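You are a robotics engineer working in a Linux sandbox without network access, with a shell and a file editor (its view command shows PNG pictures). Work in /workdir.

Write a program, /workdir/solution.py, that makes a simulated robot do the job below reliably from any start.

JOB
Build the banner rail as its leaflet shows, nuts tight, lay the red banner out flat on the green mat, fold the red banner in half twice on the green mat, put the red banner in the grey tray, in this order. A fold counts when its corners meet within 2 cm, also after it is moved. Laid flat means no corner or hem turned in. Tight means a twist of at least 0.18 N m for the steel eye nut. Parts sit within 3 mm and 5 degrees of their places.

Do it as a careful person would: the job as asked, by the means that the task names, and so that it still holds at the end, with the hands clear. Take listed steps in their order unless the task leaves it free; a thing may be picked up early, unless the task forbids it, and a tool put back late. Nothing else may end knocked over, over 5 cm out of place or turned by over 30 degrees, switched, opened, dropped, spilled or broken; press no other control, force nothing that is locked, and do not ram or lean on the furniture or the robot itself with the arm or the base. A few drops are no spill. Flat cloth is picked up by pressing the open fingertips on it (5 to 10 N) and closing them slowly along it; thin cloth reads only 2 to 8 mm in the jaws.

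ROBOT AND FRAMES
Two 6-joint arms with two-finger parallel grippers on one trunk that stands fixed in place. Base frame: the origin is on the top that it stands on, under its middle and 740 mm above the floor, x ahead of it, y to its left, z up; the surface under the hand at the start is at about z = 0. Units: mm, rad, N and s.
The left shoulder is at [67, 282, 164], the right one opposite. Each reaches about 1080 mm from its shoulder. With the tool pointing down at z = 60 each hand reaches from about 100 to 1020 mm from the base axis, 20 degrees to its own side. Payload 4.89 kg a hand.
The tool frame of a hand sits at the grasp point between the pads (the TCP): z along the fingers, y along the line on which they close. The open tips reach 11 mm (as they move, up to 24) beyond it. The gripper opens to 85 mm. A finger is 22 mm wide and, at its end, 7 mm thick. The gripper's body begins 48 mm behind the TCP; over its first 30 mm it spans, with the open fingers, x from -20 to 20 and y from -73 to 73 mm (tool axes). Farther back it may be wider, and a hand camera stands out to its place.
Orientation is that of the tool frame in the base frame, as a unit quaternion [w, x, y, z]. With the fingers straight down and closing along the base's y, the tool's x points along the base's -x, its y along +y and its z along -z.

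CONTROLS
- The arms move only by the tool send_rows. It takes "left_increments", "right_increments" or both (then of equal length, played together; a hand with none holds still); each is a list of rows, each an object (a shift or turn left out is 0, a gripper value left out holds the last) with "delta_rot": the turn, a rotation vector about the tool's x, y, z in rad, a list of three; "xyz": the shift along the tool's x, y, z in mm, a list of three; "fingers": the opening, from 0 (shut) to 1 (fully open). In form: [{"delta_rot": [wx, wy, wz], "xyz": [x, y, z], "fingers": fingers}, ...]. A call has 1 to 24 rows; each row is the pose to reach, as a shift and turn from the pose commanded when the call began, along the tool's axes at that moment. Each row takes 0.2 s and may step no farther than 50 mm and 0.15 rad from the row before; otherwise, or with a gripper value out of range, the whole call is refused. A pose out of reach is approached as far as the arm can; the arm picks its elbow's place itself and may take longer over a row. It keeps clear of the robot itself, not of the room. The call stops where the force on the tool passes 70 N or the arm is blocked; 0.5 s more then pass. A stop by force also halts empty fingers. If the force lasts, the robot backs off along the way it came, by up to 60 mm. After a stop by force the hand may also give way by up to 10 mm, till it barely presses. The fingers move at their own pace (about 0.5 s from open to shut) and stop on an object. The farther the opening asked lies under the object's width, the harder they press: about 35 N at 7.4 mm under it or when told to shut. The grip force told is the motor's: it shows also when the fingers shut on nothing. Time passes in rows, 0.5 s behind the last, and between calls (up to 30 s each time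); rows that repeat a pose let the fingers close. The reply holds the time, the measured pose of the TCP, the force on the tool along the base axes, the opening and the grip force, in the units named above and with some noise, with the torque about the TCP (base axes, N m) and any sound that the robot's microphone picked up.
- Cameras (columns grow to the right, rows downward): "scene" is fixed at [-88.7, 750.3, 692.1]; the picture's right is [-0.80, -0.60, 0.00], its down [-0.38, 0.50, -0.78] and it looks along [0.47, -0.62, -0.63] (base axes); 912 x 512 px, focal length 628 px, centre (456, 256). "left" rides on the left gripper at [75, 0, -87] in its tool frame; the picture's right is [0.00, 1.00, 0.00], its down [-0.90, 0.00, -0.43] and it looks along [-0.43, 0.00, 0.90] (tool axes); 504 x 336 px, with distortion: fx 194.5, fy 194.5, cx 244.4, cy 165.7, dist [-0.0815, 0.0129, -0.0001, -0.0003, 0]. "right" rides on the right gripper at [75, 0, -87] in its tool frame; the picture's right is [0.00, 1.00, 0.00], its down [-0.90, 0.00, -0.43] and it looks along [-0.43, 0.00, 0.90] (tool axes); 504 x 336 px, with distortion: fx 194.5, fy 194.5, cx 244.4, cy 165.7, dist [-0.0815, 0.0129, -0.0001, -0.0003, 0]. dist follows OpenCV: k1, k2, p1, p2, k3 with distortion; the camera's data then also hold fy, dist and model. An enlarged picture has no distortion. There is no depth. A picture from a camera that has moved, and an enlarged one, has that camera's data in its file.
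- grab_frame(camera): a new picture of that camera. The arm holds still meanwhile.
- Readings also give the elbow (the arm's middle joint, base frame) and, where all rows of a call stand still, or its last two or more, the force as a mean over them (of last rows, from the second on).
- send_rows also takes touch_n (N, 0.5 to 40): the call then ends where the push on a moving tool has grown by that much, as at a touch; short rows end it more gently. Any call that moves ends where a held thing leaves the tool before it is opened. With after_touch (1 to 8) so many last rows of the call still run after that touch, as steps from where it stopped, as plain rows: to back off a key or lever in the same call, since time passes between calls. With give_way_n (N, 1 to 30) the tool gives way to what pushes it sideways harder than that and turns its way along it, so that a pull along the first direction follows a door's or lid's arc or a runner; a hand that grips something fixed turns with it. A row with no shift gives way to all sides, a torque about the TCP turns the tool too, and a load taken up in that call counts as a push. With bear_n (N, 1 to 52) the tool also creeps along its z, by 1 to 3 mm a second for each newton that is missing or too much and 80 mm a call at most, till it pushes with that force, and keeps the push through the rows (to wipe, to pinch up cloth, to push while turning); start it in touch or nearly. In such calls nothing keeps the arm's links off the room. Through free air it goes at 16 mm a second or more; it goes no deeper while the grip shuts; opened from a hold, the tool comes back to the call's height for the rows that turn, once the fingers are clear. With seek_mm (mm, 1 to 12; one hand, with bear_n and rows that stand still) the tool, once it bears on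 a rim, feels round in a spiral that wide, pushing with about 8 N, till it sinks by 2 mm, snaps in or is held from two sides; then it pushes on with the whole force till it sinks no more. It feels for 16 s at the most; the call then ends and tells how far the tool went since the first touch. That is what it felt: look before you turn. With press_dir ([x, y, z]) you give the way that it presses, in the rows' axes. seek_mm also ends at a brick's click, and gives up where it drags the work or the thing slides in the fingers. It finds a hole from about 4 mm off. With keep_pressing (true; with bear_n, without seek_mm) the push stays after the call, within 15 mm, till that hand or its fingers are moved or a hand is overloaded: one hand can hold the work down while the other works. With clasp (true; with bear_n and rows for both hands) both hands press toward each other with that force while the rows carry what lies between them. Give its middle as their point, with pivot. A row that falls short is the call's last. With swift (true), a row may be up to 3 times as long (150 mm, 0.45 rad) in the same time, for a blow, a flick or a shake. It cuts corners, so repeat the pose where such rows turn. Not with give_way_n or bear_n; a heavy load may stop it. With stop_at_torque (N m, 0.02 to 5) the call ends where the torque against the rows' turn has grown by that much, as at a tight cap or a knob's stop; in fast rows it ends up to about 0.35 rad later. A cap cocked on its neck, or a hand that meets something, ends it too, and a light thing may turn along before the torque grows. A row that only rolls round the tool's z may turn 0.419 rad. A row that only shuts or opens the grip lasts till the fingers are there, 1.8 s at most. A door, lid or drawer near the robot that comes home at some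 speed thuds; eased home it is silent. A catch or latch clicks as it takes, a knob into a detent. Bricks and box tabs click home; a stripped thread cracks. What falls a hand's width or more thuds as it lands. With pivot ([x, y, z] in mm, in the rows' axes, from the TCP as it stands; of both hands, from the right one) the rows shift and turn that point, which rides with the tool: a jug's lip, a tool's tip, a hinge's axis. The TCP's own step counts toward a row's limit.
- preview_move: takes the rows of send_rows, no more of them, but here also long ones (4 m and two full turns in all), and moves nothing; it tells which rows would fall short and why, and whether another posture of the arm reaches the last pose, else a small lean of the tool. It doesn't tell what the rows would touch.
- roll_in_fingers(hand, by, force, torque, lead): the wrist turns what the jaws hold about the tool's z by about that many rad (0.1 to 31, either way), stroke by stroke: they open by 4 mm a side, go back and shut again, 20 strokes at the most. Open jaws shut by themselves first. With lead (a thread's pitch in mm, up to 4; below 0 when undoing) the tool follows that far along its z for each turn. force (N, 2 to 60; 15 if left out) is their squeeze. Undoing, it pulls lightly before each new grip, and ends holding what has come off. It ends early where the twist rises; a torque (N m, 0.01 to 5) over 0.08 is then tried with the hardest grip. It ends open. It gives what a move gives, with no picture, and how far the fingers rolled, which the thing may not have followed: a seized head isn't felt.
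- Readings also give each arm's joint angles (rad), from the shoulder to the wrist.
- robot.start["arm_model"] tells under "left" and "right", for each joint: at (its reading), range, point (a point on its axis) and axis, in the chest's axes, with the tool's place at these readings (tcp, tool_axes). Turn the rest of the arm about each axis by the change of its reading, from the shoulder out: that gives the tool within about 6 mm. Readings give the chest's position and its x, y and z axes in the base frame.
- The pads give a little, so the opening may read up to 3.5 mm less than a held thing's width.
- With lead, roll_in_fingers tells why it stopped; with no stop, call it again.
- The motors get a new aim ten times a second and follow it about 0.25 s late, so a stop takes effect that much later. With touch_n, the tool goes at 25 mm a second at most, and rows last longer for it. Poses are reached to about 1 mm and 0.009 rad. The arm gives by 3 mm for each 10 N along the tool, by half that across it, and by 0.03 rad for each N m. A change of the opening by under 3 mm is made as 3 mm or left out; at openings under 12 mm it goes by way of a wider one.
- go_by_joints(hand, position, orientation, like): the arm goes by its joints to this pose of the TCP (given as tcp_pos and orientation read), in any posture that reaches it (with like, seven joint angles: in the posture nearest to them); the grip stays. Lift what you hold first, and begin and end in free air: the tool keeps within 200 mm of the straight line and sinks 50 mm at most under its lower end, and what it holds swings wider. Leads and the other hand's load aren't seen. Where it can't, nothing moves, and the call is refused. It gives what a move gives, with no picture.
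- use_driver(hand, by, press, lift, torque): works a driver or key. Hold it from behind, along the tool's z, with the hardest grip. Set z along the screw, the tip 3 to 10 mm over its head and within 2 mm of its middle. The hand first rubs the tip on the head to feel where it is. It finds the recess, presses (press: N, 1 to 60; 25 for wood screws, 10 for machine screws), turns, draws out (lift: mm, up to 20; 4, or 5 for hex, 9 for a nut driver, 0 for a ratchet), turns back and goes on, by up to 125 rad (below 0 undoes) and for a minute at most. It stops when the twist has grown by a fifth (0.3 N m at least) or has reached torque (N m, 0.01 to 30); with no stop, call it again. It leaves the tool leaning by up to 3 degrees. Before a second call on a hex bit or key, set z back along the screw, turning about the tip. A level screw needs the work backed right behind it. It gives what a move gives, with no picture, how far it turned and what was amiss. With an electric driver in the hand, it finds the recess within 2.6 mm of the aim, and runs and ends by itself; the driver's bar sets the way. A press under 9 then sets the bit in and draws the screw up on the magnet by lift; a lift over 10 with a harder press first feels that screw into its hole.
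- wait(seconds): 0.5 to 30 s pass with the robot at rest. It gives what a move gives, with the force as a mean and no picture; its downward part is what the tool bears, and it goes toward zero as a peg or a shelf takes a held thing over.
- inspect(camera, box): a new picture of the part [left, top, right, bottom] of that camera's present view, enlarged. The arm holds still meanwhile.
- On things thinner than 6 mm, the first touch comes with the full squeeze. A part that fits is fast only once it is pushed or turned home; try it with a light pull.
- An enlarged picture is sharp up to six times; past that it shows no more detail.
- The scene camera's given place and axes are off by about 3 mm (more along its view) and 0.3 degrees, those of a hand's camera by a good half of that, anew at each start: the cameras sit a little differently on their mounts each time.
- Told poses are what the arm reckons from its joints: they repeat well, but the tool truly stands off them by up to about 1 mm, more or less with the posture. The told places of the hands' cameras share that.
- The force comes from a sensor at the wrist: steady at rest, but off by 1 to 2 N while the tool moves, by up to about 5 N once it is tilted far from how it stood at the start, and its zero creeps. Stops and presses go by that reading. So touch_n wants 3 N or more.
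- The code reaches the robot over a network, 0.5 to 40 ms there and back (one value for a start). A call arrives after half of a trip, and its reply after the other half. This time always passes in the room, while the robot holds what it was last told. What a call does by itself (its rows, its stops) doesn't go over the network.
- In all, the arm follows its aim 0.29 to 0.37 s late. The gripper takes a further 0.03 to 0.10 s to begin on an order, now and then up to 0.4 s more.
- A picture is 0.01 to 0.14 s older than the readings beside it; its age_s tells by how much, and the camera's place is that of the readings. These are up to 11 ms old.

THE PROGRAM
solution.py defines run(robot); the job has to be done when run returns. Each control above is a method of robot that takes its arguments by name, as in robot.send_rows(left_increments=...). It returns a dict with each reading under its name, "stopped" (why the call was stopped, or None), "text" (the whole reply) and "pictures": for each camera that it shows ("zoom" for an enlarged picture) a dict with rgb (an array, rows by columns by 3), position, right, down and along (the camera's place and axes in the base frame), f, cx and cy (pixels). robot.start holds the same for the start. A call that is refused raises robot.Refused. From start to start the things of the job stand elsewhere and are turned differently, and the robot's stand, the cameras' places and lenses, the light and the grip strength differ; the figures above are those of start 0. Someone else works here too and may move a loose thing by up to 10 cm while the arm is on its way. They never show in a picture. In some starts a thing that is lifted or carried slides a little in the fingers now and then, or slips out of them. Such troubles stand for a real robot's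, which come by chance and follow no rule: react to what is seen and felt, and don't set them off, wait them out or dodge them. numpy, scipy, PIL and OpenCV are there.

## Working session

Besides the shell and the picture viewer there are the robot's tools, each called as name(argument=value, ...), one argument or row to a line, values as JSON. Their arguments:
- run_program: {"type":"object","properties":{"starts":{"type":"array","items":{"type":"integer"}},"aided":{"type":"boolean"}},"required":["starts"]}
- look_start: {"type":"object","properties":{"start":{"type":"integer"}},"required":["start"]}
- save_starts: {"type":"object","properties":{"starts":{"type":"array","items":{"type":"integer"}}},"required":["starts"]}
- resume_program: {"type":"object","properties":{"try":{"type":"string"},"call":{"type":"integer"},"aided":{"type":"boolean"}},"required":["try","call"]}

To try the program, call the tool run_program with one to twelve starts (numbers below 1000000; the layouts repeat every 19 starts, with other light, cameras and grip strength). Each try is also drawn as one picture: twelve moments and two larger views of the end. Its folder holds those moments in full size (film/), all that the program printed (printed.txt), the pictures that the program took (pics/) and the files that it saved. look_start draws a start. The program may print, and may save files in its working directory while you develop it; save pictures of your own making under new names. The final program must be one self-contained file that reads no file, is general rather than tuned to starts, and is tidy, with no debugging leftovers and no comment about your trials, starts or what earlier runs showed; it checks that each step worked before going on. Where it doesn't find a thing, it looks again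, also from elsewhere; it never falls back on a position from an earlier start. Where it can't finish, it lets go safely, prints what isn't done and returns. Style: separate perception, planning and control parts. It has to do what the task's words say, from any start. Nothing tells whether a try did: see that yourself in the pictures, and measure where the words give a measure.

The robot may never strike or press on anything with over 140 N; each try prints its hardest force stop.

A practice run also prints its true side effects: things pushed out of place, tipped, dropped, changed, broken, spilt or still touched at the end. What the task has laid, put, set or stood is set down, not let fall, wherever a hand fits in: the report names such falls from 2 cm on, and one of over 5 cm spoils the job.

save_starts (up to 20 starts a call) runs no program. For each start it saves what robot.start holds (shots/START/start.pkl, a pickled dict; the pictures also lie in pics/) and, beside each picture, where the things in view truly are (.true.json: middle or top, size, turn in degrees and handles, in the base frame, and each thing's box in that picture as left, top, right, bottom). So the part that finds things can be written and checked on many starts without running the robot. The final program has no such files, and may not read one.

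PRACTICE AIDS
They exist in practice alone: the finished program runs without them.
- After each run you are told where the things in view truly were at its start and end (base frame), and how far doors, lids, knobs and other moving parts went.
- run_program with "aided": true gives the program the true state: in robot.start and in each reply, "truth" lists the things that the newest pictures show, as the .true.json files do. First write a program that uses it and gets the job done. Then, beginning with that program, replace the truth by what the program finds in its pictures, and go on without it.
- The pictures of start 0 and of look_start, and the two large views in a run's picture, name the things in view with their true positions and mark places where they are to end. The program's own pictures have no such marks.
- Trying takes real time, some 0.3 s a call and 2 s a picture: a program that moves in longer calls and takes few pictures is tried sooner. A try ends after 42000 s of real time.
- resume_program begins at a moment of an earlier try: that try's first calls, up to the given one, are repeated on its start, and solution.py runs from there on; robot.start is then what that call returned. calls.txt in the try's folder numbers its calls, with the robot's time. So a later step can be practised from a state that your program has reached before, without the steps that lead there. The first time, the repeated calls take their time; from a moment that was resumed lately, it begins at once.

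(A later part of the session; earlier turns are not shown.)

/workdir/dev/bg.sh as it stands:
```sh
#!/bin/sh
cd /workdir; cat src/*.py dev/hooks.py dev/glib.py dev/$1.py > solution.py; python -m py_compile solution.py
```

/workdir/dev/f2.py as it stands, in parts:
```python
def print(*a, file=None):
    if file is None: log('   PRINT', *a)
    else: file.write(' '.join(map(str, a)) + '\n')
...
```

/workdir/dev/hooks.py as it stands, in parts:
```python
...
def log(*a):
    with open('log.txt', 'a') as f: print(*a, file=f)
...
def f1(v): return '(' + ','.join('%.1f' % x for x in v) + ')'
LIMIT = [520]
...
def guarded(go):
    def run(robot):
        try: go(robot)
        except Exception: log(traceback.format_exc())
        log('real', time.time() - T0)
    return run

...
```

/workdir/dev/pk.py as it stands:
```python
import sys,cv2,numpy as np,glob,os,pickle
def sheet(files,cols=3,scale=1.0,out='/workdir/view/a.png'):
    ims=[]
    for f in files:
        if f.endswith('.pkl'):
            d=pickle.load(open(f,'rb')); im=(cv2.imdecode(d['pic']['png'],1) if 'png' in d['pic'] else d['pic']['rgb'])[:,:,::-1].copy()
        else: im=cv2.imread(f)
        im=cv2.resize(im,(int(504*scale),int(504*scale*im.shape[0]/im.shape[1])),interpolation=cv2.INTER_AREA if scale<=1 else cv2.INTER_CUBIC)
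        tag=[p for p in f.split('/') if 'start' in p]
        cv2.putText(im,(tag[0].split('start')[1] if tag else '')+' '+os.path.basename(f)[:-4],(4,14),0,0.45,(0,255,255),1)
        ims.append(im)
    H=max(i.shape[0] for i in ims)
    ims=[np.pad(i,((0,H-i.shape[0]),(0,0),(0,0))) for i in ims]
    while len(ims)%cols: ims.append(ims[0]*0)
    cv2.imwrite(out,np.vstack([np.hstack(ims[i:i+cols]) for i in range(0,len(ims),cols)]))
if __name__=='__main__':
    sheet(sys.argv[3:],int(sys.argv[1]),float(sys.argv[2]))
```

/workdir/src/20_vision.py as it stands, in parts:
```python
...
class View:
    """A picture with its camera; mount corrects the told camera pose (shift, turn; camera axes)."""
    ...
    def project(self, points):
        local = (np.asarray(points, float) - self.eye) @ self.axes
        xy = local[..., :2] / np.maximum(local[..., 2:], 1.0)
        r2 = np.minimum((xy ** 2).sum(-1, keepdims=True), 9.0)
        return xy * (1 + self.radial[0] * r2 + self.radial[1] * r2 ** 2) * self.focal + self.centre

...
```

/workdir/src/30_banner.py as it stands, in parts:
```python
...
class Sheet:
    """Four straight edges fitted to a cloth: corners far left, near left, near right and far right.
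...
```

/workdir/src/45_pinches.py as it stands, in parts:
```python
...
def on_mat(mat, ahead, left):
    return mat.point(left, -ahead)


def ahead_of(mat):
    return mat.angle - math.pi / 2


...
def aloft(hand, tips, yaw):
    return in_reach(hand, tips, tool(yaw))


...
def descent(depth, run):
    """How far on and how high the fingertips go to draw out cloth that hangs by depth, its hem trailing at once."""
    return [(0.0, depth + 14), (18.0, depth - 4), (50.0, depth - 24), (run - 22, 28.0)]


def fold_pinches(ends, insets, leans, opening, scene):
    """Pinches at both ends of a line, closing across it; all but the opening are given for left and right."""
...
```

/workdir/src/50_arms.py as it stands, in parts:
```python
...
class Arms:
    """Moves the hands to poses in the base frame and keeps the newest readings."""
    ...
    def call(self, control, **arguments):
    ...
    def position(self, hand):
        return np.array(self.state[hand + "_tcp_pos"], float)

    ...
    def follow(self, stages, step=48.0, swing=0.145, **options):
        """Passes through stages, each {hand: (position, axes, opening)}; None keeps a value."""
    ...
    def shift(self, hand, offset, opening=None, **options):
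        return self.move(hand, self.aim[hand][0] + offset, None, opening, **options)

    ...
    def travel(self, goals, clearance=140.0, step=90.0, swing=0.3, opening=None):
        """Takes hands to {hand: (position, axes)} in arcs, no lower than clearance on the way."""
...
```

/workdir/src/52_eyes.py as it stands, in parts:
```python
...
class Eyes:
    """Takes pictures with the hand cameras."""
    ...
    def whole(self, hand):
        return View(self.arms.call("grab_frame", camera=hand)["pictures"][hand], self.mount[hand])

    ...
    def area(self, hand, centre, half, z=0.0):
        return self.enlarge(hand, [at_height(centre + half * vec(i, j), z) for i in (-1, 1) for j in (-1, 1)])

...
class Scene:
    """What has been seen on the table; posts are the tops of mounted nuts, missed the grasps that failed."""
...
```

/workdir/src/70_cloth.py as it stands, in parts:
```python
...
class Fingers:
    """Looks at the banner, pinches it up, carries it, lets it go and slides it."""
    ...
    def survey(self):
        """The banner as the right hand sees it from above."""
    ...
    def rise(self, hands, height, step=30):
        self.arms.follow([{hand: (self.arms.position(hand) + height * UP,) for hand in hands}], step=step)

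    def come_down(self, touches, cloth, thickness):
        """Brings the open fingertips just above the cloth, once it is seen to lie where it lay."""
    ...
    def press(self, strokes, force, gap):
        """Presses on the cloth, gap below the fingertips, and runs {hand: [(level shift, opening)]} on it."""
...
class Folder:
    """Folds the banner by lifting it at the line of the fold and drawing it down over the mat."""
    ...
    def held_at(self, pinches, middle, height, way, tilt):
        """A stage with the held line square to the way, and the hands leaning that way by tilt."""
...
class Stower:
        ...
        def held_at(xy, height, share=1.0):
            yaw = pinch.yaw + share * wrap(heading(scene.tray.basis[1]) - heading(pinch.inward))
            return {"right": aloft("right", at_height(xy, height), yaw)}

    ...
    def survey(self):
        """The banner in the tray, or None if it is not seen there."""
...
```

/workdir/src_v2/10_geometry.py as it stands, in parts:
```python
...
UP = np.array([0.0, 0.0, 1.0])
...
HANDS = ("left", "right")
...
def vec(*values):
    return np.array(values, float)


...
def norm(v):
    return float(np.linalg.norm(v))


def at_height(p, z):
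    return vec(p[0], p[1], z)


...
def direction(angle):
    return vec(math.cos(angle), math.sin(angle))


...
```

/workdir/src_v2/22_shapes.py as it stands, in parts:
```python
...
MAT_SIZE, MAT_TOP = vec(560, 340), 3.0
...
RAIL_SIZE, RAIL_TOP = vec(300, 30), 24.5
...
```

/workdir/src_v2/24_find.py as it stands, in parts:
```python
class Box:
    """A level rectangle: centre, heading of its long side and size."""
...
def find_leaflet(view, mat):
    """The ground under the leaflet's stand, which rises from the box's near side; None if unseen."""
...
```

```bash
cd /workdir; cat src/10_geometry.py src/52_eyes.py src/80_run.py; sed -n 1,119p src/40_grasps.py; cat dev/g2.py; cat dev/mock.py
```

```text
import math
from collections import namedtuple

import cv2
import numpy as np
from scipy import ndimage, optimize
from scipy.spatial.transform import Rotation

# ======================================================================================
# Geometry
# ======================================================================================

UP = np.array([0.0, 0.0, 1.0])
TOOL_DOWN = np.diag([-1.0, 1.0, -1.0])
HANDS = ("left", "right")


class Failed(Exception):
    """A step of the job cannot be completed."""


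class Mishap(Exception):
    """An attempt went wrong; another one may succeed."""


def vec(*values):
    return np.array(values, float)


def unit(v):
    v = np.asarray(v, float)
    return v / max(np.linalg.norm(v), 1e-9)


def norm(v):
    return float(np.linalg.norm(v))


def at_height(p, z):
    return vec(p[0], p[1], z)


def heading(v):
    return math.atan2(v[1], v[0])


def direction(angle):
    return vec(math.cos(angle), math.sin(angle))


def across(v):
    return vec(-v[1], v[0])


def wrap(angle, period=2 * math.pi):
    return (angle + period / 2) % period - period / 2


def turn(rotvec):
    return Rotation.from_rotvec(rotvec).as_matrix()


def rotvec_of(matrix):
    return Rotation.from_matrix(matrix).as_rotvec()


def tool(yaw=0.0, pitch=0.0):
    """Tool axes, fingers down. The camera faces along yaw; pitch > 0 leans the hand that way."""
    return turn([0, 0, yaw]) @ turn([0, pitch, 0]) @ TOOL_DOWN


def other(hand):
    return "right" if hand == "left" else "left"


# The arms: base axes, the side on which the wrist is set off, and link lengths.
ARM_BASE = {"left": vec(60, 420), "right": vec(60, -420)}
WRIST_SIDE = {"left": -1.0, "right": 1.0}
WRIST_OFFSET, WRIST_TO_TCP = 133.0, 242.0


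def finger_reach(opening):
    """How far the fingertips stand beyond the TCP."""
    return 24.0 - 13.0 * (opening / 85.0) ** 2.5


def arm_heading(hand, position, axes=TOOL_DOWN):
    """The direction in which the arm's plane points when its hand has this pose."""
    wrist = (position - WRIST_TO_TCP * axes[:, 2])[:2] - ARM_BASE[hand]
    return heading(wrist) - WRIST_SIDE[hand] * math.asin(min(1.0, WRIST_OFFSET / norm(wrist)))


def split_yaw(axes):
    """Returns yaw and lean (a rotation vector) with axes = Rz(yaw) turn(lean) TOOL_DOWN."""
    _, _, z, w = Rotation.from_matrix(axes @ TOOL_DOWN).as_quat()
    yaw = wrap(2 * math.atan2(z, w))
    return yaw, rotvec_of(turn([0, 0, -yaw]) @ axes @ TOOL_DOWN)


def wrist_roll(hand, position, axes):
    return wrap(split_yaw(axes)[0] - arm_heading(hand, position, axes))


def swing_path(hand, start, end, count=12):
    """Poses between two poses that circle the arm's base and keep the wrist within its range."""
    ends = []
    for p, r in (start, end):
        offset = p[:2] - ARM_BASE[hand]
        bearing = wrap(heading(offset) + WRIST_SIDE[hand] * 0.6) - WRIST_SIDE[hand] * 0.6
        facing = bearing + wrap(arm_heading(hand, p, r) - bearing)
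        ends.append(np.r_[bearing, norm(offset), p[2], facing + wrist_roll(hand, p, r), split_yaw(r)[1]])
    poses = []
    for k in range(1, count + 1):
        v = ends[0] + (ends[1] - ends[0]) * k / count
        poses.append((at_height(ARM_BASE[hand] + v[1] * direction(v[0]), v[2]),
                      turn([0, 0, v[3]]) @ turn(v[4:]) @ TOOL_DOWN))
    return poses


def leveled(axes):
    return tool(split_yaw(axes)[0])

# ======================================================================================
# Control: looking round
# ======================================================================================

class Eyes:
    """Takes pictures with the hand cameras."""

    def __init__(self, arms):
        self.arms = arms
        self.mount = {hand: np.zeros(6) for hand in HANDS}
        self.sample = {hand: (self.whole(hand), arms.position(hand), arms.axes(hand)) for hand in HANDS}

    def whole(self, hand):
        return View(self.arms.call("grab_frame", camera=hand)["pictures"][hand], self.mount[hand])

    def pixels_of(self, hand, points):
        """Where points lie in the hand camera's present view."""
        view, position, axes = self.sample[hand]
        return view.project((points - self.arms.position(hand)) @ self.arms.axes(hand) @ axes.T + position)

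    def enlarge(self, hand, points):
        pixels = self.pixels_of(hand, np.array(points, float))
        size = np.array(self.sample[hand][0].rgb.shape[1::-1])
        low = np.clip(pixels.min(0), 0, size - 40)
        high = np.clip(pixels.max(0), low + 30, size)
        picture = self.arms.call("inspect", camera=hand, box=[*low.tolist(), *high.tolist()])["pictures"]["zoom"]
        return View(picture, self.mount[hand])

    def area(self, hand, centre, half, z=0.0):
        return self.enlarge(hand, [at_height(centre + half * vec(i, j), z) for i in (-1, 1) for j in (-1, 1)])

    def spot(self, hand, point, radius):
        return self.enlarge(hand, circle(point, UP, radius, radius / 2)[:, :3])


PART_RADII = {"flat spacer": 9.0, "tipped spacer": 11.0, "lying nut": 20.0, "standing nut": 15.0}


class Scene:
    """What has been seen on the table; posts are the tops of mounted nuts, missed the grasps that failed."""

    def __init__(self):
        self.mat = self.rail = self.strip = self.leaflet = self.tray = self.overview = None
        self.parts, self.posts, self.missed = [], [], []

    def floor_at(self, xy):
        return MAT_TOP if self.mat.outside(xy) < 0 else 0.0

    def covered(self):
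        """The ground that the rail in its cradle and the loose strip take up."""
        boxes = [Box(self.rail.xy, self.rail.angle, RAIL_SIZE + (16, 16))] if self.rail else []
        return boxes + ([Box(self.strip.xy, self.strip.angle, STRIP_SIZE)] if self.strip else [])

    def hand_room(self, position, axes, opening):
        """How far a hand that stands on the table stays from the leaflet, the finished rail and the tray's rim."""
        body, tips = (position + points @ axes.T for points in (HAND_CORNERS, fingertip_corners(opening + 16)))
        gaps = [leaflet_clearance(self.leaflet, position, axes), body[:, 2].min() - MAT_TOP]
        if self.rail:
            cradle = self.covered()[0]
            gaps += [np.maximum(cradle.outside(body), body[:, 2] - 85).min(), cradle.outside(tips).min()]
        if self.tray:
            gaps += [np.maximum(self.tray.outside(body), body[:, 2] - TRAY_RIM).min() - 4,
                     max(self.tray.outside(tips).min(), -self.tray.outside(tips).max() - 4)]
        return min(gaps)

    def ground_room(self, points):
        """How far points on the table lie from what stands round the mat."""
        boxes = self.covered() + [box for box in (self.leaflet, self.tray) if box]
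        return np.min([box.outside(points) for box in boxes], 0)

    def rail_is_clear_of(self, part):
        return self.rail is None or self.rail.outside(part.xy) > 0

    def room_at(self, points, wanted):
        """How far the points are from all things but the wanted one."""
        gaps = [box.outside(points).min() for box in self.covered() if norm(box.xy - wanted.xy) > 10]
        gaps += [np.linalg.norm(points[:, :2] - part.xy, axis=1).min() - PART_RADII[part.kind]
                 for part in self.parts if norm(part.xy - wanted.xy) > 15]
        return min(gaps, default=100.0)

    def forget(self, xy):
        self.parts = [part for part in self.parts if norm(part.xy - xy) > 22]

    def note(self, part):
        self.forget(part.xy)
        self.parts.append(part)

    def free_spot(self, size):
        """A bare box on the mat, as near to the rail as can be; its long side lies across the mat."""
        plan = Plan(self.overview, self.mat.xy, MAT_SIZE / 2, MAT_TOP, 3.0, self.mat.angle)
        taken = plan.xy[morph(plan.colours()[0] > 0.2, cv2.MORPH_OPEN, 1)]
        taken = np.vstack([taken.reshape(-1, 2)] + [part.xy for part in self.parts])
        spots = []
        for along in np.arange(-220, 221, 20):
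            for side in (0, 40, -40, 80, -80) if size[0] < 150 else (0,):
                box = Box(self.mat.point(along, side), self.mat.angle - math.pi / 2, size)
                room = min([30.0, *box.outside(taken)])
                reach = min(reach_margin(hand, at_height(box.xy, 30), TOOL_DOWN) for hand in HANDS)
                spots.append((norm(box.xy - self.rail.xy) - 20 * room - 5 * min(reach, 40), box))
        return min(spots, key=lambda spot: spot[0])[1]


# ======================================================================================
# The job
# ======================================================================================

def let_go_safely(bench, banner):
    """Sets down whatever is held and lifts the hands clear."""
    try:
        if bench.held:
            bench.recover()
        elif bench.scene.mat:
            banner.fingers.recover()
    except (Mishap, Failed) as trouble:
        print("the hands are not clear:", trouble)


def run(robot):
    arms, scene = Arms(robot), Scene()
    eyes = Eyes(arms)
    bench, banner = Bench(arms, eyes, scene), BannerJob(arms, eyes, scene)
    undone = "the rail, and laying out, folding and putting away the banner"
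    try:
        bench.overview()
        RailBuilder(arms, eyes, scene, bench).build()
        undone = "the banner is not folded in the tray"
        banner.do()
    except (Mishap, Failed) as trouble:
        let_go_safely(bench, banner)
        print(f"not done: {undone} ({trouble})")
    else:
        print("done: the rail is built and the banner lies folded in the tray")

# ======================================================================================
# Planning: routes, and grasps for the rigid parts
# ======================================================================================

HAND_CORNERS = np.array([(x, s * y, z) for s in (-1, 1) for x, y, z in (
    (20, 73, -48), (-20, 73, -48), (100, 25, -70), (45, 45, -110), (-45, 45, -110))], float)

# A way to hold a part: where along it and how high, the hand's turn to it, the width there, the
# opening with which the fingers come down, and how far their tips stay above the floor.
Hold = namedtuple("Hold", "offset height turn width opening tips")
HOLDS = {"strip": [Hold(0, 7, 0, 28, 42, 2)],
         "flat spacer": [Hold(0, 7, 0, 18, 30, 2)],
         "tipped spacer": [Hold(0, 7, 0, 18, 30, 2)],
         "lying nut": [Hold(-16.5, 12, 0, 22, 31, 2), Hold(10, 6, 0, 28.6, 37, 1.2), Hold(1, 4, math.pi / 2, 40, 48, 0.6)],
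         "standing nut": [Hold(0, EYE_HEIGHT, 0, 6, 24, 17)]}


def fingertip_corners(opening):
    return np.array([(x, s * (opening / 2 + y), finger_reach(opening))
                     for s in (-1, 1) for x in (-11, 0, 11) for y in (0, 7)], float)


def leaflet_clearance(leaflet, position, axes, opening=50.0):
    """How far the hand stays from the leaflet's slope."""
    if leaflet is None:
        return 100.0
    points = position + np.vstack([HAND_CORNERS, fingertip_corners(opening)]) @ axes.T
    along, side = leaflet.local(points).T
    slope = LEAFLET_SLOPE * np.minimum(LEAFLET_DEPTH / 2 - side, LEAFLET_DEPTH)
    over = (points[:, 2] - slope) / math.hypot(1, LEAFLET_SLOPE)
    return float(np.maximum(over, np.abs(along) - leaflet.size[0] / 2).min())


def plan_route(hand, start, goal, clearance, leaflet):
    """Poses from start to goal: up and away from the other arm's base, round the own one, and down."""
    ends = []
    for p, r in (start, goal):
        away = p[:2] - ARM_BASE[other(hand)]
        gate = ARM_BASE[other(hand)] + unit(away) * max(norm(away), 230.0)
        ends.append((at_height(gate if p[2] < clearance else p, max(p[2], clearance)), r))
    swing = [ends[0]] + swing_path(hand, *ends)
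    lifted = [(p + UP * 1.7 * max(0.0, 25 - leaflet_clearance(leaflet, p, r)), r) for p, r in swing]
    return [start] + lifted + [goal]


def leaned(axes, towards, angle):
    return turn(at_height(across(direction(towards)), 0) * angle) @ axes


def reach_margin(hand, position, axes):
    """How far a pose lies within the ring round the arm's base in which the wrist can be."""
    radius = norm((position - WRIST_TO_TCP * axes[:, 2])[:2] - ARM_BASE[hand])
    return min(radius - 268.0, 903.0 - radius)


class Grasp:
    """A way to take a part: yaw is the hand's heading before it leans by lean toward the heading towards."""

    def __init__(self, part, hold, hand, yaw, towards=0.0, lean=0.0):
        self.part, self.hold, self.hand, self.yaw, self.towards, self.lean = part, hold, hand, yaw, towards, lean
        self.axes = leaned(tool(yaw), towards, lean)
        corners = np.vstack([fingertip_corners(hold.opening), fingertip_corners(hold.width)]) @ self.axes.T
        aim = at_height(part.xy + hold.offset * direction(part.angle), part.floor + hold.height)
        back = (part.floor + hold.tips - corners[:, 2].min() - aim[2]) / self.axes[2, 2]
        self.position = aim + self.axes[:, 2] * back
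        self.hover = self.position - 55 * self.axes[:, 2]

    def renewed(self, part):
        """The same grasp for a new sighting of the part."""
        turned = 0.0 if part.kind == "flat spacer" else wrap(part.angle - self.part.angle, math.pi)
        return Grasp(part, self.hold, self.hand, self.yaw + turned, self.towards + turned, self.lean)

    def is_plain(self):
        return self.hand == "right" and self.lean == 0 and self.hold is HOLDS[self.part.kind][0]

    def resembles(self, grasp):
        return (self.hand == grasp.hand and norm(self.position - grasp.position) < 8
                and abs(math.sin(self.yaw - grasp.yaw)) < 0.3)


def grasp_cost(grasp, scene):
    tips = grasp.position + fingertip_corners(grasp.hold.opening) @ grasp.axes.T
    room = scene.room_at(tips, grasp.part)
    body = grasp.position + HAND_CORNERS @ grasp.axes.T
    crowded = max(0.0, 130.0 - np.linalg.norm(body[:, :2] - ARM_BASE[other(grasp.hand)], axis=1).min())
    posts = [(post - grasp.position) @ grasp.axes for post in scene.posts]
    return (4 * grasp.lean + 2.6 * (grasp.hand == "left") + (not grasp.is_plain())
            + 1.5 * HOLDS[grasp.part.kind].index(grasp.hold)
            + 0.1 * abs(wrist_roll(grasp.hand, grasp.position, grasp.axes))
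            + 0.3 * max(0.0, 6.0 - room) + 6 * (room < 0) + 0.01 * crowded
            + 6 * sum(abs(x) < 40 and abs(y) < 85 and z < -42 for x, y, z in posts)
            + 2 * sum(grasp.resembles(missed) for missed in scene.missed))


def leans_for(part, hand, yaw):
    """The leans (towards, angle) worth trying for a grasp."""
    if part.kind == "tipped spacer":
        return [(yaw, 0.45), (yaw + math.pi, 0.45)]
    ways = [yaw, yaw + math.pi]
    if part.kind == "lying nut":
        ways += [heading(part.xy - ARM_BASE["left"]), heading(ARM_BASE[hand] - part.xy)]
    return [(0.0, 0.0)] + [(towards, lean) for towards in ways for lean in (0.2, 0.35, 0.5)
                           if lean < 0.4 or abs(math.sin(towards - yaw)) < 0.7]


def grasp_options(part, scene):
    """Grasps of a part that look reachable, the best first."""
    if part.kind == "flat spacer":
        yaws = heading(part.xy - ARM_BASE["left"]) + np.arange(12) * math.pi / 6
    else:
        yaws = part.angle + vec(0, math.pi)
    grasps = [Grasp(part, hold, hand, yaw, *lean) for hold in HOLDS[part.kind] for hand in HANDS
              for yaw in yaws + hold.turn for lean in leans_for(part, hand, yaw)]
    return sorted((grasp for grasp in grasps
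                   if reach_margin(grasp.hand, grasp.position, grasp.axes) > 0
                   and abs(wrist_roll(grasp.hand, grasp.position, grasp.axes)) < 2.9
                   and leaflet_clearance(scene.leaflet, grasp.position, grasp.axes, grasp.hold.opening) > 6),
                  key=lambda grasp: grasp_cost(grasp, scene))
def lower(fingers,ps,force,extra=0):
    arms=fingers.arms
    arms.follow([{p.hand:(arms.position(p.hand)-21*UP,) for p in ps}],step=20)
    fingers.press_and_stroke(ps,force,5.0,False,extra); logc('opened')
    arms.follow([{p.hand:(arms.position(p.hand)+50*UP,) for p in ps}],step=30)
_ps=Fingers.press_and_stroke
def _w(self,p,force,gap,closing,extra=0.0):
    _ps(self,p,force,gap,closing,extra)
    if closing: logc('closed')
Fingers.press_and_stroke=_w
def go(robot):
    arms,eyes,scene,fingers=setup(robot); mat=scene.mat; folder=Folder(arms,eyes,scene,fingers)
    fingers.expect_unmoved=lambda *a:None
    sh=Sheet(fingers.survey(),mat); logc('s0')
    folder.first_fold(sh); sh=Sheet(fingers.survey(),mat); logc('FOLD1')
    fl,nl,nr,fr=sh.corners
    for force in (20,13,7,4):
        ps=folder.pinches([(fl+nl)/2,(fr+nr)/2],(20,22),(-0.2,-0.2),56)
        fingers.pinch(ps,sh.cloth,10,force); logc('lifted %d'%force); lower(fingers,ps,force)
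    sh=Sheet(fingers.survey(),mat); logc('s1')
LIMIT[0]=1000
run=guarded(go)
"""Kinematic stand-in: catches typos, reach and hand-distance problems. usage: mock.py MX MY"""
import sys,os,pickle,numpy as np,cv2,math
from scipy.spatial.transform import Rotation as Ro
os.makedirs('/tmp/mock',exist_ok=True); os.chdir('/tmp/mock'); os.system('rm -f /tmp/mock/*')
G={}; exec(compile(open('/workdir/solution.py').read(),'sol','exec'),G)
M=np.array([float(sys.argv[1]),float(sys.argv[2])])
def rect(x0,x1,y0,y1): return [(x1,y1),(x0,y1),(x0,y0),(x1,y0)]
def eared(x0,x1,y0,y1,k,e):
    r=rect(x0,x1,y0,y1); c,p,n=map(np.array,(r[k],r[k-1],r[(k+1)%4])); u=lambda v:v/np.linalg.norm(v)
    return r[:k]+[tuple(c+u(p-c)*e),tuple(c+u(n-c)*e)]+r[k+1:]
EAR=int(os.environ.get('EAR',0))
STATES=[[(130,0),(130,70),(-40,130),(-60,60),(-150,0),(-30,-30),(-10,40)],[(0,215),(-60,155),(-30,-230),(30,-230),(60,155)],
 [(125,255),(-104,111),(-35,0),(-104,-110),(125,-253)],eared(-120,155,-175,259,EAR,25),rect(-110,140,-175,259),rect(-130,145,-175,259),rect(-135,140,-45,173),rect(-5,132,-119,100),
 [tuple(np.array(p)+(424,-590)-M) for p in rect(-109,110,-60,77)]]
class Rob:
    Refused=ValueError
    def __init__(s):
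        s.start=pickle.load(open('/workdir/shots/0/start.pkl','rb')); s.t=0; s.k=int(sys.argv[3]) if len(sys.argv)>3 else 0; s.lift=False
        s.P={h:np.array(s.start[h+'_tcp_pos']) for h in('left','right')}; s.R={h:np.diag([-1.,1,-1]) for h in s.P}; s.W={h:85. for h in s.P}; s.n=0
    def reply(s,**k):
        r={'time_s':round(s.t,1),'stopped':None,'text':'every row','truth':[{'name':'grey tray','top':[424.0,-590.0,4.0],'yaw':-95.0}]}
        if os.environ.get('TRU'):
            q=np.array(STATES[s.k][:4],float)+M
            if s.k==6: q=q[[3,2,2,3]]
            if s.k==7: q=q[[3,3,3,3]]-np.array([[0,0],[3,0],[8,0],[20,0]])
            if s.k==8: q=q[[0,0,0,0]]-np.array([[0,0],[0,3],[0,8],[0,20]])
            r['truth'].append({'name':'red banner','own_corners':np.c_[q,np.full(4,4.)].tolist(),'lies_open':0.5,'top_z':5})
        for h in s.P:
            x,y,z,w=Ro.from_matrix(s.R[h]).as_quat()
            r.update({h+'_tcp_pos':list(s.P[h]),h+'_orientation':[w,x,y,z],h+'_ft_force':[0,0,0],h+'_ft_torque':[0,0,0],h+'_width':s.W[h],h+'_joint angles':[0]*7})
        r.update(k); return r
    def send_rows(s,left_increments=None,right_increments=None,**o):
        s.n+=1; rows={h:r for h,r in(('left',left_increments),('right',right_increments)) if r}; P0=dict(s.P); R0=dict(s.R); warn={}
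        for i in range(len(next(iter(rows.values())))):
            for h in rows:
                r=rows[h][i]; p=P0[h]+R0[h]@np.array(r['xyz']); R=R0[h]@Ro.from_rotvec(r['delta_rot']).as_matrix(); m=3 if o.get('swift') else 1
                a=Ro.from_matrix(s.R[h].T@R).as_rotvec()
                if np.linalg.norm(p-s.P[h])>50*m+.01 or (np.linalg.norm(a)>.15*m+1e-6 and np.abs(a[:2]).max()>1e-4): raise ValueError('step too long')
                s.P[h],s.R[h]=p,R
                if 'fingers' in r:
                    w=max(r['fingers']*85,3.4 if 'bear_n' in o or s.W[h]==3.4 else 0)
                    if s.W[h]==3.4 and w>3.4 and (h=='right' or s.k==1): s.k=min(s.k+1,len(STATES)-1)
                    if s.k==0 and s.W['right']==3.4 and p[2]>400: s.k=1
                    s.W[h]=w
                g=G['reach_margin'](h,p,R)
                if g<0: warn[h+' reach']=min(warn.get(h+' reach',0),round(g))
                g=G['wrist_roll'](h,p,R)
                if abs(g)>3: warn[h+' roll']=round(g,2)
            pts={h:s.P[h]+np.vstack([G['HAND_CORNERS'],[[0,0,24],[0,0,-180],[0,0,-242]]])@s.R[h].T for h in s.P}
            d=np.linalg.norm(pts['left'][:,None]-pts['right'][None],axis=2).min()
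            if d<110: warn['near']=min(warn.get('near',(999,)),(round(d),i,[int(v) for v in np.r_[s.P['left'],s.P['right']]]))
            s.t+=.2
        if 'bear_n' in o:
            for h in rows: s.P[h]=s.P[h]+s.R[h][:,2]*(3+24*-s.R[h][2,2]-s.P[h][2])/s.R[h][2,2]
        if o.get('bear_n')==8: s.slides=getattr(s,'slides',0)+len(rows); s.k+=s.slides%2==0
        if warn: G['log']('   WARN',warn)
        s.t+=.5; return s.reply()
    def preview_move(s,**k): return {'text':'every row'}
    def wait(s,seconds): s.t+=seconds; return s.reply()
    def pic(s,cam,box=None):
        if cam=='scene': cam='right'
        R=s.R[cam]; ax=R@np.array([[0,1,0],[-.903,0,-.43],[-.43,0,.903]]).T; eye=s.P[cam]+R@np.array([75,0,-87.]); f,cx,cy=194.5,244.4,165.7
        if box:
            z=min(504/(box[2]-box[0]),336/(box[3]-box[1])); f*=z; cx=(cx-(box[0]+box[2])/2)*z+252; cy=(cy-(box[1]+box[3])/2)*z+168
        tex=np.full((1600,1200,3),(150,118,96),np.uint8); T=lambda q:np.round(np.array(q)+(200,900)).astype(np.int32)
        cv2.fillPoly(tex,[T(M+rect(-170,170,-280,280))],(50,125,95))
        c,sn=math.cos(-.09),math.sin(-.09); rot=np.array([[c,sn],[-sn,c]])
        cv2.fillPoly(tex,[T(np.array(rect(-161,161,-111,111))@rot+(424,-590))],(170,172,178))
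        cv2.fillPoly(tex,[T(M+STATES[s.k])],(150,90,110))
        u,v=np.meshgrid(np.arange(504)+.5,np.arange(336)+.5); d=np.stack([(u-cx)/f,(v-cy)/f,u*0+1],-1)@ax.T
        q=(eye+d*((4-eye[2])/np.minimum(d[...,2:],-1e-3))).astype(np.float32)
        rgb=cv2.remap(tex,q[...,0]+200,q[...,1]+900,1,borderMode=cv2.BORDER_REPLICATE)
        q=((eye+d*((36-eye[2])/np.minimum(d[...,2:],-1e-3)))[...,:2]-(424,-590))@rot.T
        rgb[(np.abs(q)<(161,111)).all(-1)&(np.abs(rgb.astype(int)-(150,90,110)).sum(-1)>20)]=(170,172,178)
        return dict(rgb=rgb,position=eye,right=ax[:,0],down=ax[:,1],along=ax[:,2],f=f,cx=cx,cy=cy)
    def grab_frame(s,camera): return s.reply(pictures={camera:s.pic(camera)})
    def inspect(s,camera,box): return s.reply(pictures={'zoom':s.pic(camera,box)})
G['LIMIT'][0]=900
G['run'](Rob())
```

```bash
cd /workdir; cat > dev/glib.py <<'EOF'
def banner():
    for t in TRUTH.get('now', []):
        if t['name']=='red banner': return t
def corners(): return np.array(banner()['own_corners'],float)
def spread():
    if not banner(): return -1
    c=corners(); return max(norm(a-b) for a in c for b in c)
def logc(tag):
    t=banner()
    if t: log('   C',tag,*[f1(c).replace('.0','') for c in t['own_corners']],'open',t['lies_open'],'top',t['top_z'],'S%.0f'%spread())
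def setup(robot):
    arms=Arms(robot); eyes=Eyes(arms); scene=Scene()
    view=eyes.whole('right')
    t=[t for t in TRUTH['now'] if t['name']=='green mat'][0]
    scene.mat=mat=Box(t['top'][:2],math.pi/2,MAT_SIZE)
    scene.leaflet=arms.leaflet=find_leaflet(view,mat)
    scene.rail=Box(on_mat(mat,0,335),0,RAIL_SIZE)
    return arms,eyes,scene,Fingers(arms,eyes,scene)
def closeup(fingers,xy,yaw=0.0):
    arms,eyes=fingers.arms,fingers.eyes
    arms.travel({'right':aloft('right',at_height(xy+35*direction(yaw),150),yaw)},140,opening=44); eyes.area('right',xy,70,8)
def side(fingers,point,radius=110):
    view=View(fingers.arms.call('grab_frame',camera='scene')['pictures']['scene'],np.zeros(6)) if 'sv' not in TRUTH else TRUTH['sv']; TRUTH['sv']=view
    px=view.project(np.array([point+radius*vec(i,j,k) for i in(-1,1) for j in(-1,1) for k in (-.5,.5)]))
    fingers.arms.call('inspect',camera='scene',box=[*np.clip(px.min(0),0,None).tolist(),*np.minimum(px.max(0),(911,511)).tolist()])
LIMIT[0]=1000
EOF
cat > dev/g3.py <<'EOF'
def go(robot):
    arms,eyes,scene,fingers=setup(robot); mat=scene.mat; folder=Folder(arms,scene,fingers)
    fingers.expect_unmoved=lambda *a:None
    sh=Sheet(fingers.survey(),mat); logc('s0')
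    fl,nl,nr,fr=sh.corners
    ps=fold_pinches([(fl+nl)/2,(fr+nr)/2],(20,22),(-0.2,-0.2),76,scene); L,R=ps
    fingers.come_down(ps,None,10); Z=vec(0,0)
    fingers.press({'left':[(Z,76*(1-s)) for s in (.2,.4,.6,.8,1,1)],'right':[(Z,76-50*s) for s in (.2,.4,.6,.8,1,1)]},7.0,10); logc('stage1')
    eyes.whole('right')
    arms.follow([{'left':(arms.position('left')+6*UP,),'right':(arms.position('right')+8*UP,)},{'right':(None,None,85),'rows':3}]); logc('opened')
    eyes.whole('right')
    c=corners()[:,:2]; off=(c.mean(0)-R.spot)@R.inward; log('   off %.1f'%off)
    arms.shift('right',at_height(R.inward*off,-10))
    fingers.press({'right':[(Z,85*(1-s)) for s in (1/6,2/6,.5,4/6,5/6,1,1)]},7.0,10); logc('stage2')
    eyes.whole('right'); eyes.whole('left')
    way=direction(ahead_of(mat)); back=24
    def held(middle,height,tilt):
        st=folder.held_at(ps,middle,height,way,tilt); p,r=st['left']; st['left']=(p-back*r[:,2],r); return st
    start,end,depth=on_mat(mat,-195,45),on_mat(mat,-30,45),76
    arms.follow([{'left':(arms.position('left')+UP*(30+back-6),),'right':(arms.position('right')+UP*30,)}],step=20); logc('up30')
    arms.follow([held(start,depth+24,0.3),{'rows':3}],step=30); logc('hang'); side(fingers,at_height(start,70))
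    st=[held(start+way*a,h,t) for (a,h),t in zip(descent(depth,165),(0.35,0.35,0.35,0.6))]
    arms.follow(st+[held(end,12,0.6)],step=30); logc('laid')
    arms.follow([{h:(None,None,30) for h in HANDS},held(end+65*way,30,0.6)],step=25); logc('off')
    fingers.rise(HANDS,50)
    sh=Sheet(fingers.survey(),mat); logc('s1'); log(f1(sh.sides),f1(sh.gaps),f1(sh.dents))
    closeup(fingers,corners()[:,:2].mean(0)+(25,25))
run=guarded(go)
EOF
dev/bg.sh g3; sed -n 1,60p src/20_vision.py
```

```text
# ======================================================================================
# Perception: cameras, top views and outline fitting
# ======================================================================================

FINGER_LINE = 0.13
TABLE_WARMTH, WARMTH_SPAN = 0.43, 0.48


def hue(rgb):
    """About 0 for grey and for the table, below -0.5 for the mat, above 0.3 for the banner."""
    logs = np.log(rgb.astype(np.float32) + 4)
    return logs[..., 0] + logs[..., 2] - 2 * logs[..., 1]


def warmth(rgb):
    logs = np.log(rgb.astype(np.float32) + 4)
    return logs[..., 0] - logs[..., 2]


def lightness(rgb):
    return np.log(rgb.astype(np.float32).mean(-1) + 4)


def disc(radius):
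    size = 2 * max(1, int(round(radius))) + 1
    return cv2.getStructuringElement(cv2.MORPH_ELLIPSE, (size, size))


def morph(mask, operation, radius):
    return cv2.morphologyEx(mask.astype(np.uint8), operation, disc(radius)) > 0


def largest(mask):
    labels, count = ndimage.label(mask)
    return labels == 1 + np.bincount(labels.ravel(), minlength=2)[1:].argmax() if count else mask


def hull(mask):
    filled = np.zeros(mask.shape, np.uint8)
    if mask.any():
        cv2.fillConvexPoly(filled, cv2.convexHull(np.argwhere(mask)[:, ::-1].astype(np.int32)), 1)
    return filled > 0


class View:
    """A picture with its camera; mount corrects the told camera pose (shift, turn; camera axes)."""

    def __init__(self, picture, mount=np.zeros(6)):
        self.picture = picture
        self.rgb = np.asarray(picture["rgb"])[:, :, :3]
        told = np.array([picture["right"], picture["down"], picture["along"]], float).T
        self.eye = np.array(picture["position"], float) + told @ mount[:3]
        self.axes = told @ turn(mount[3:])
        self.focal = vec(picture["f"], picture.get("fy", picture["f"]))
        self.centre = vec(picture["cx"], picture["cy"]) - 0.5
        self.radial = np.array(picture.get("dist", [0, 0]), float)[:2]
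        self.tensors = {}

    def project(self, points):
```

resume_program(
  try="030_start88",
  call=59,
  aided=true,
)

```text
start 88: the program ran to its end; ended at 125 s after 27 calls; force stops 0; side effects: none; picture: runs/031_start88/film.png
truly, at the start (base frame, mm): black clamp strip middle [364.0, 271.0, 5.0], turned -1.0 degrees; white nylon spacer middle [446.0, 372.0, 5.0], turned 63.0 degrees; white nylon spacer middle [176.0, 391.0, 5.0], turned -85.0 degrees; steel eye nut middle [37.0, 172.0, 8.0], turned -7.0 degrees; steel eye nut middle [375.0, 348.0, 8.0], turned 125.0 degrees; red banner middle [367.0, -94.0, 25.0], its own corners [[288.0, -198.0, 4.0], [391.0, -157.0, 4.0], [525.0, -120.0, 6.0], [369.0, -22.0, 29.0]], 23% lying open; green mat top [372.0, -150.0, 3.0], turned -90.0 degrees; grey tray top [401.0, -581.0, 4.0], turned -84.0 degrees; banner rail leaflet middle [644.0, 150.0, 133.0], turned -90.0 degrees; banner rail middle [372.0, 185.0, 29.0], turned 0.0 degrees
truly, at the end (base frame, mm): black clamp strip middle [364.0, 271.0, 5.0], turned -1.0 degrees; white nylon spacer middle [446.0, 372.0, 5.0], turned 63.0 degrees; white nylon spacer middle [176.0, 391.0, 5.0], turned -85.0 degrees; steel eye nut middle [37.0, 172.0, 8.0], turned -7.0 degrees; steel eye nut middle [375.0, 348.0, 8.0], turned 125.0 degrees; red banner middle [321.0, -109.0, 8.0], its own corners [[237.0, -203.0, 4.0], [256.0, -214.0, 4.0], [282.0, -226.0, 7.0], [260.0, -205.0, 4.0]], 28% lying open; green mat top [372.0, -150.0, 3.0], turned -90.0 degrees; grey tray top [401.0, -581.0, 4.0], turned -84.0 degrees; banner rail middle [372.0, 185.0, 29.0], turned 0.0 degrees; banner rail leaflet middle [645.0, 151.0, 133.0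], turned -90.0 degrees; grey tray middle [401.0, -581.0, 18.0], turned -84.0 degrees
```

```bash
cd /workdir; d=$(ls -d runs/* | tail -1); echo $d; cut -c1-200 $d/log.txt; ls $d
```

```text
runs/031_start88
1   pic 001___init__
2   pic 002___init__
3   pic 003_setup
4 93.9 look_over<survey  l(402.0,289.5,280.5) F(-0.1,0.1,0.1) T0.01 j-0.01 w44.5 r(351.9,-151.0,369.7) F(0.3,0.7,0.5) T0.01 j0.40 w44.5 
5   pic 004_survey
   C s0 (537,-189,4) (260,-186,4) (260,-187,6) (534,-188,6) open 0.5 top 9.0 S277
6 96.1 come_down<go  l(407.7,31.3,95.1) F(-0.1,0.9,0.2) T0.04 j-1.10 w76.4 r(399.4,-183.0,95.6) F(0.6,0.5,0.6) T0.01 j-1.37 w76.4 
7 97.3 come_down<go  l(407.5,18.5,28.4) F(-0.1,0.9,-0.4) T0.03 j-1.08 w76.4 r(399.9,-169.8,29.2) F(0.2,-0.2,0.3) T0.00 j-1.33 w76.4 
8 102.6 press<go bear_n=7 l(407.5,17.3,29.3) F(-0.4,0.2,8.2) T-0.01 j-1.08 w4.2 r(400.7,-170.0,31.1) F(-0.2,0.1,8.4) T0.02 j-1.34 w26.2 
   C stage1 (513,-183,4) (286,-182,4) (286,-182,6) (510,-182,6) open 0.4 top 38.0 S227
9   pic 005_go
10 104.5 go<run  l(407.5,17.5,35.4) F(0.0,0.4,-0.4) T0.00 j-1.08 w3.4 r(400.2,-170.3,40.0) F(-0.0,-0.3,-0.5) T-0.03 j-1.34 w85.1 
   C opened (519,-180,4) (286,-181,4) (285,-181,6) (516,-179,6) open 0.41 top 44.0 S234
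11   pic 006_go
   off -1.9
12 105.3 go<run  r(402.3,-170.5,29.8) F(0.6,-0.2,0.4) T0.02 j-1.34 w85.1 
13 110.4 press<go bear_n=7 r(402.6,-169.5,31.4) F(-0.6,0.2,9.0) T-0.03 j-1.33 w4.6 
   C stage2 (498,-189,4) (326,-197,4) (337,-201,6) (483,-191,5) open 0.36 top 54.0 S172
14   pic 007_go
15   pic 008_go
16 111.7 go<run  l(407.5,17.7,83.5) F(0.1,0.4,-0.7) T0.01 j-1.08 w3.4 r(402.3,-169.7,62.5) F(-0.6,0.0,-1.0) T-0.02 j-1.33 w4.6 
   C up30 (494,-181,4) (336,-191,4) (346,-198,6) (476,-184,6) open 0.31 top 92.0 S158
17 114.5 go<run  l(190.9,-7.0,145.2) F(-0.5,-1.1,-0.1) T0.01 j-0.78 w3.4 r(184.9,-197.3,123.3) F(-0.0,1.0,0.0) T-0.01 j-1.30 w4.6 
   C hang (196,-202,1) (172,-213,18) (165,-228,57) (185,-204,13) open 0.09 top 152.0 S69
18   pic 009_side
19   pic 010_side
20 117.1 go<run  l(368.9,-6.2,50.5) F(-0.1,-2.1,0.0) T-0.01 j-1.14 w3.4 r(355.8,-198.8,31.5) F(0.1,1.3,1.4) T-0.05 j-1.50 w4.6 
   C laid (237,-203,4) (256,-213,4) (283,-228,7) (261,-204,4) open 0.25 top 56.0 S52
21 118.7 go<run  l(433.7,-6.5,69.3) F(-0.4,-0.1,0.7) T0.02 j-1.19 w29.6 r(419.6,-199.1,49.8) F(0.0,-1.7,0.4) T-0.14 j-1.51 w30.4 
   C off (237,-203,4) (256,-214,4) (282,-226,7) (260,-205,4) open 0.28 top 26.0 S51
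22 119.8 rise<go  l(433.8,-6.6,119.4) F(0.3,0.3,0.2) T0.00 j-1.18 w29.6 r(418.9,-198.4,100.1) F(0.5,-1.6,-0.2) T-0.11 j-1.51 w30.4 
23 121.8 look_over<survey  l(402.2,289.3,280.6) F(-0.3,-0.4,0.3) T0.01 j-0.01 w43.7 r(313.3,-339.1,254.9) F(0.3,0.5,0.3) T0.01 j-0.20 w44.5 
24 123.3 look_over<survey  l(402.2,289.3,280.3) F(-0.2,-0.5,0.3) T0.01 j-0.01 w43.7 r(352.2,-149.2,370.2) F(0.3,0.1,0.3) T0.00 j0.41 w44.5 
25   pic 011_survey
   C s1 (237,-203,4) (256,-214,4) (282,-226,7) (260,-205,4) open 0.28 top 26.0 S51
(210.9,138.6,251.0,163.2) (2.9,4.2,0.3,0.8) (3.4,1.9,4.5,17.1)
26 124.8 closeup<go  r(319.5,-187.2,173.9) F(0.1,0.7,0.7) T0.00 j0.34 w44.5 
27   pic 012_closeup
real 2371.7918355464935
001___init__.pkl
002___init__.pkl
003_setup.pkl
004_survey.pkl
005_go.pkl
006_go.pkl
007_go.pkl
008_go.pkl
009_side.pkl
010_side.pkl
011_survey.pkl
012_closeup.pkl
calls.txt
film
film.png
log.txt
pics
printed.txt
solution.py
```

```bash
cd /workdir; python dev/pk.py 3 1 runs/031_start88/005_go.pkl runs/031_start88/006_go.pkl runs/031_start88/007_go.pkl runs/031_start88/008_go.pkl runs/031_start88/010_side.pkl runs/031_start88/011_survey.pkl
```

```text
(no output)
```

View /workdir/view/a.png

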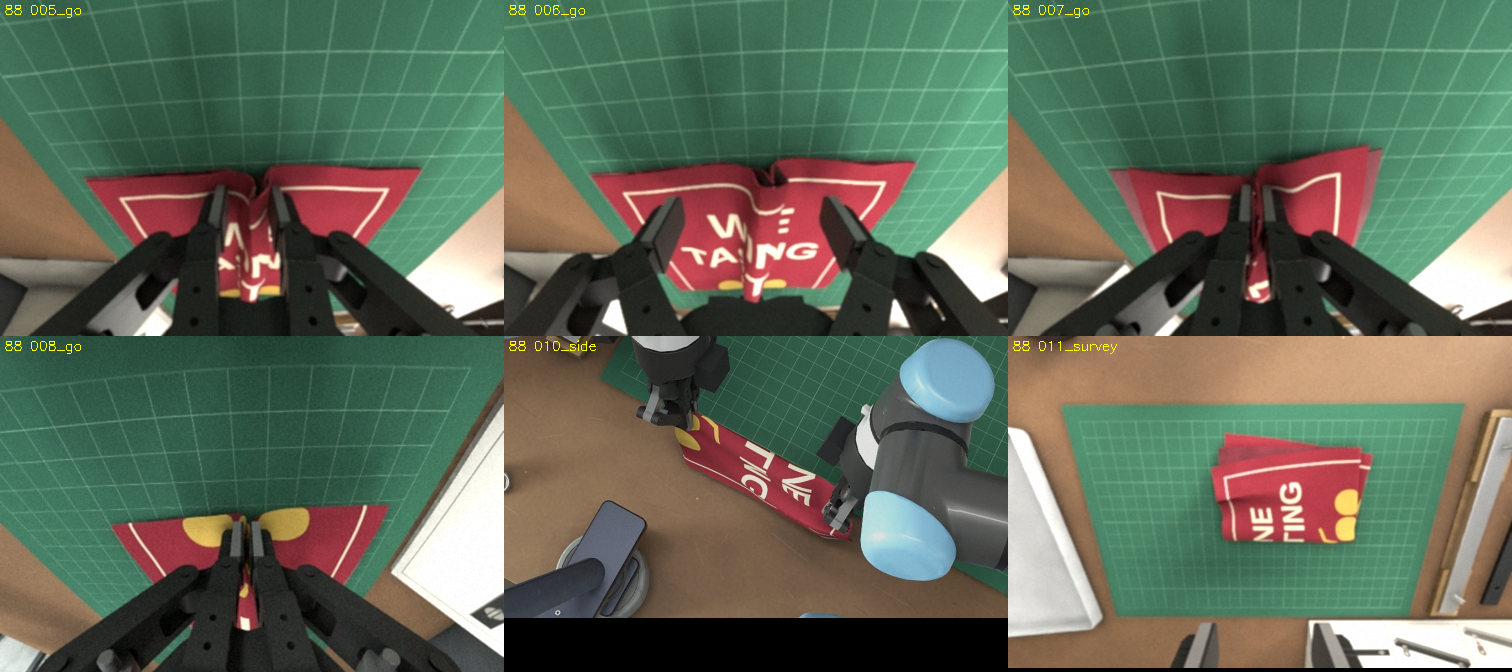

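```bash
cd /workdir
cat > dev/an12.py <<'EOF'
import re,glob,sys,numpy as np
P=lambda s:np.array([[float(v) for v in m.split(',')] for m in re.findall(r'\(([-\d.,]+)\)',s)])
for f in sorted(glob.glob('runs/028_*/log.txt')+glob.glob('runs/030_*/log.txt')):
    L=open(f).read().split('\n')
    for i,l in enumerate(L):
        if '= FOLD2' not in l: continue
        try:
            c0=P([x for x in L[:i] if 'C survey' in x][-1]); rest=L[i:i+22]
            cd=[x for x in rest if 'come_down' in x][-1 if 0 else 1]; pr=[x for x in rest if 'press<' in x][0]; ri=[x for x in rest if 'rise<' in x][0]
            c1=P([x for x in rest if 'C pinched' in x][0]); c2=P([x for x in rest if 'C laid' in x][0]); c3=P([x for x in rest if 'C survey' in x][0])
        except IndexError: continue
        far=np.argsort(-c0[:,0])[:2]; near=np.argsort(-c0[:,0])[2:]; bt=lambda k:k[np.argsort(c0[k,2])]
        (Bf,Tf),(Bn,Tn)=bt(far),bt(near); r=P(cd)[2]; w0=re.findall(r' w([\d.]+)',cd)[1]
        q=lambda c:' '.join('%s(%3.0f,%3.0f)'%(n,*(c[k,:2]-c[Bn,:2])) for n,k in(('Tf',Tf),('Bf',Bf),('Tn',Tn)))
        print(f[5:-8].replace('_start','/').ljust(7),'W',w0[:2],'offB %3.0f offT %3.0f'%(r[0]-(c0[Bf,0]+c0[Bn,0])/2,r[0]-(c0[Tf,0]+c0[Tn,0])/2),'ey %3.0f %3.0f'%(c0[Tf,1]-c0[Bf,1],c0[Tn,1]-c0[Bn,1]),'w',re.findall(r' w([\d.]+)',pr)[1].rjust(4),re.findall(r' w([\d.]+)',ri)[1].rjust(4),
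          'take Bf%3.0f Bn%3.0f Tf%3.0f Tn%3.0f'%(c0[Bf,0]-c1[Bf,0],c1[Bn,0]-c0[Bn,0],c0[Tf,0]-c1[Tf,0],c1[Tn,0]-c0[Tn,0]),'|',q(c3),'S%.0f'%max(np.linalg.norm(a-b) for a in c3 for b in c3))
EOF
python dev/an12.py
```

```text
028/0   W 40 offB  -8 offT  -2 ey  -1  -1 w  2.4  2.4 take Bf  6 Bn -5 Tf 10 Tn -2 | Tf(264, -3) Bf(274, -1) Tn( -3, -1) S277
028/0   W 40 offB  -7 offT  -0 ey  -2  -1 w  2.4  2.4 take Bf  3 Bn -5 Tf  5 Tn  5 | Tf(264, -4) Bf(276, -2) Tn(  7, -3) S276
028/12  W 76 offB  -4 offT   4 ey  -2  -2 w  4.0  4.0 take Bf 34 Bn 38 Tf 38 Tn 43 | Tf(  3,  8) Bf( 20, 15) Tn( -9, -5) S35
028/13  W 40 offB   0 offT   6 ey  -2  -1 w  2.5  2.5 take Bf  0 Bn  1 Tf  3 Tn 14 | Tf(267, -3) Bf(276,  0) Tn(  8, -2) S276
028/16  W 56 offB  -7 offT  -2 ey  -3  -2 w  4.4  4.4 take Bf 15 Bn 37 Tf 24 Tn 38 | Tf( 16,  3) Bf( 38,  7) Tn( -6, -5) S46
028/17  W 55 offB  -4 offT   3 ey   2   2 w  2.5  2.5 take Bf  3 Bn  9 Tf  2 Tn 20 | Tf(257,  8) Bf(264,  5) Tn(  6,  0) S264
028/4   W 76 offB  -7 offT   3 ey  -6  -2 w  4.1  4.1 take Bf 36 Bn 37 Tf 39 Tn 43 | Tf( -1,  5) Bf( 18, 10) Tn( -8, -8) S32
028/6   W 56 offB  -4 offT   5 ey  -5  -2 w  7.2  6.8 take Bf 29 Bn 24 Tf 34 Tn 48 | Tf(-12, -2) Bf(  4,  0) Tn(-12,  0) S16
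030/31  W 76 offB  -2 offT   2 ey  -4   0 w 12.7 12.7 take Bf 31 Bn 40 Tf 34 Tn 38 | Tf(  9,  3) Bf( 24,  8) Tn( -6, -3) S32
030/36  W 66 offB  -0 offT  11 ey  10  -4 w  7.2  4.0 take Bf 28 Bn 27 Tf 35 Tn 55 | Tf(-63,-17) Bf(  3, -6) Tn(-67,-29) S74
030/50  W 76 offB   4 offT  10 ey   3  -4 w 12.2 12.2 take Bf 27 Bn 26 Tf 31 Tn 34 | Tf( 20,-82) Bf( 84,  1) Tn( 42,-72) S105
030/51  W 66 offB   2 offT  10 ey  10  -2 w  6.8  4.3 take Bf 28 Bn 34 Tf 36 Tn 45 | Tf(-13, 13) Bf( 10,  8) Tn(-32,-12) S47
030/55  W 76 offB   6 offT   8 ey  -3  -2 w  7.0  5.5 take Bf 36 Bn 42 Tf 34 Tn 46 | Tf( -8, -7) Bf( -2, -1) Tn(-14, -8) S16
030/69  W 66 offB   2 offT   6 ey  -1   0 w 11.1 11.1 take Bf 25 Bn 22 Tf 30 Tn 40 | Tf(-13,-59) Bf(104,106) Tn( -1,-53) S202
030/70  W 76 offB   6 offT  14 ey  -2   1 w  3.6  3.6 take Bf 19 Bn 31 Tf 46 Tn 36 | Tf(-35,-15) Bf(  2, -4) Tn(-18, -6) S39
030/74  W 76 offB   6 offT  10 ey   0  -2 w 12.2 11.9 take Bf 26 Bn 31 Tf 26 Tn 35 | Tf(-50,-53) Bf(  8, 20) Tn(-48,-57) S95
030/88  W 76 offB   7 offT   9 ey   1  -1 w 11.8 11.0 take Bf 29 Bn 31 Tf 30 Tn 36 | Tf( 27,-89) Bf(114, 13) Tn( 43,-83) S134
030/89  W 76 offB   5 offT   6 ey   1  -3 w  4.3  4.3 take Bf 29 Bn 48 Tf 34 Tn 47 | Tf(-13,  2) Bf( 15,  7) Tn( -7, -2) S29
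030/93  W 66 offB   4 offT  11 ey   5  -3 w 12.9 12.9 take Bf 20 Bn 21 Tf 25 Tn 34 | Tf( 42,-65) Bf( 94, 42) Tn( 46,-64) S119
```

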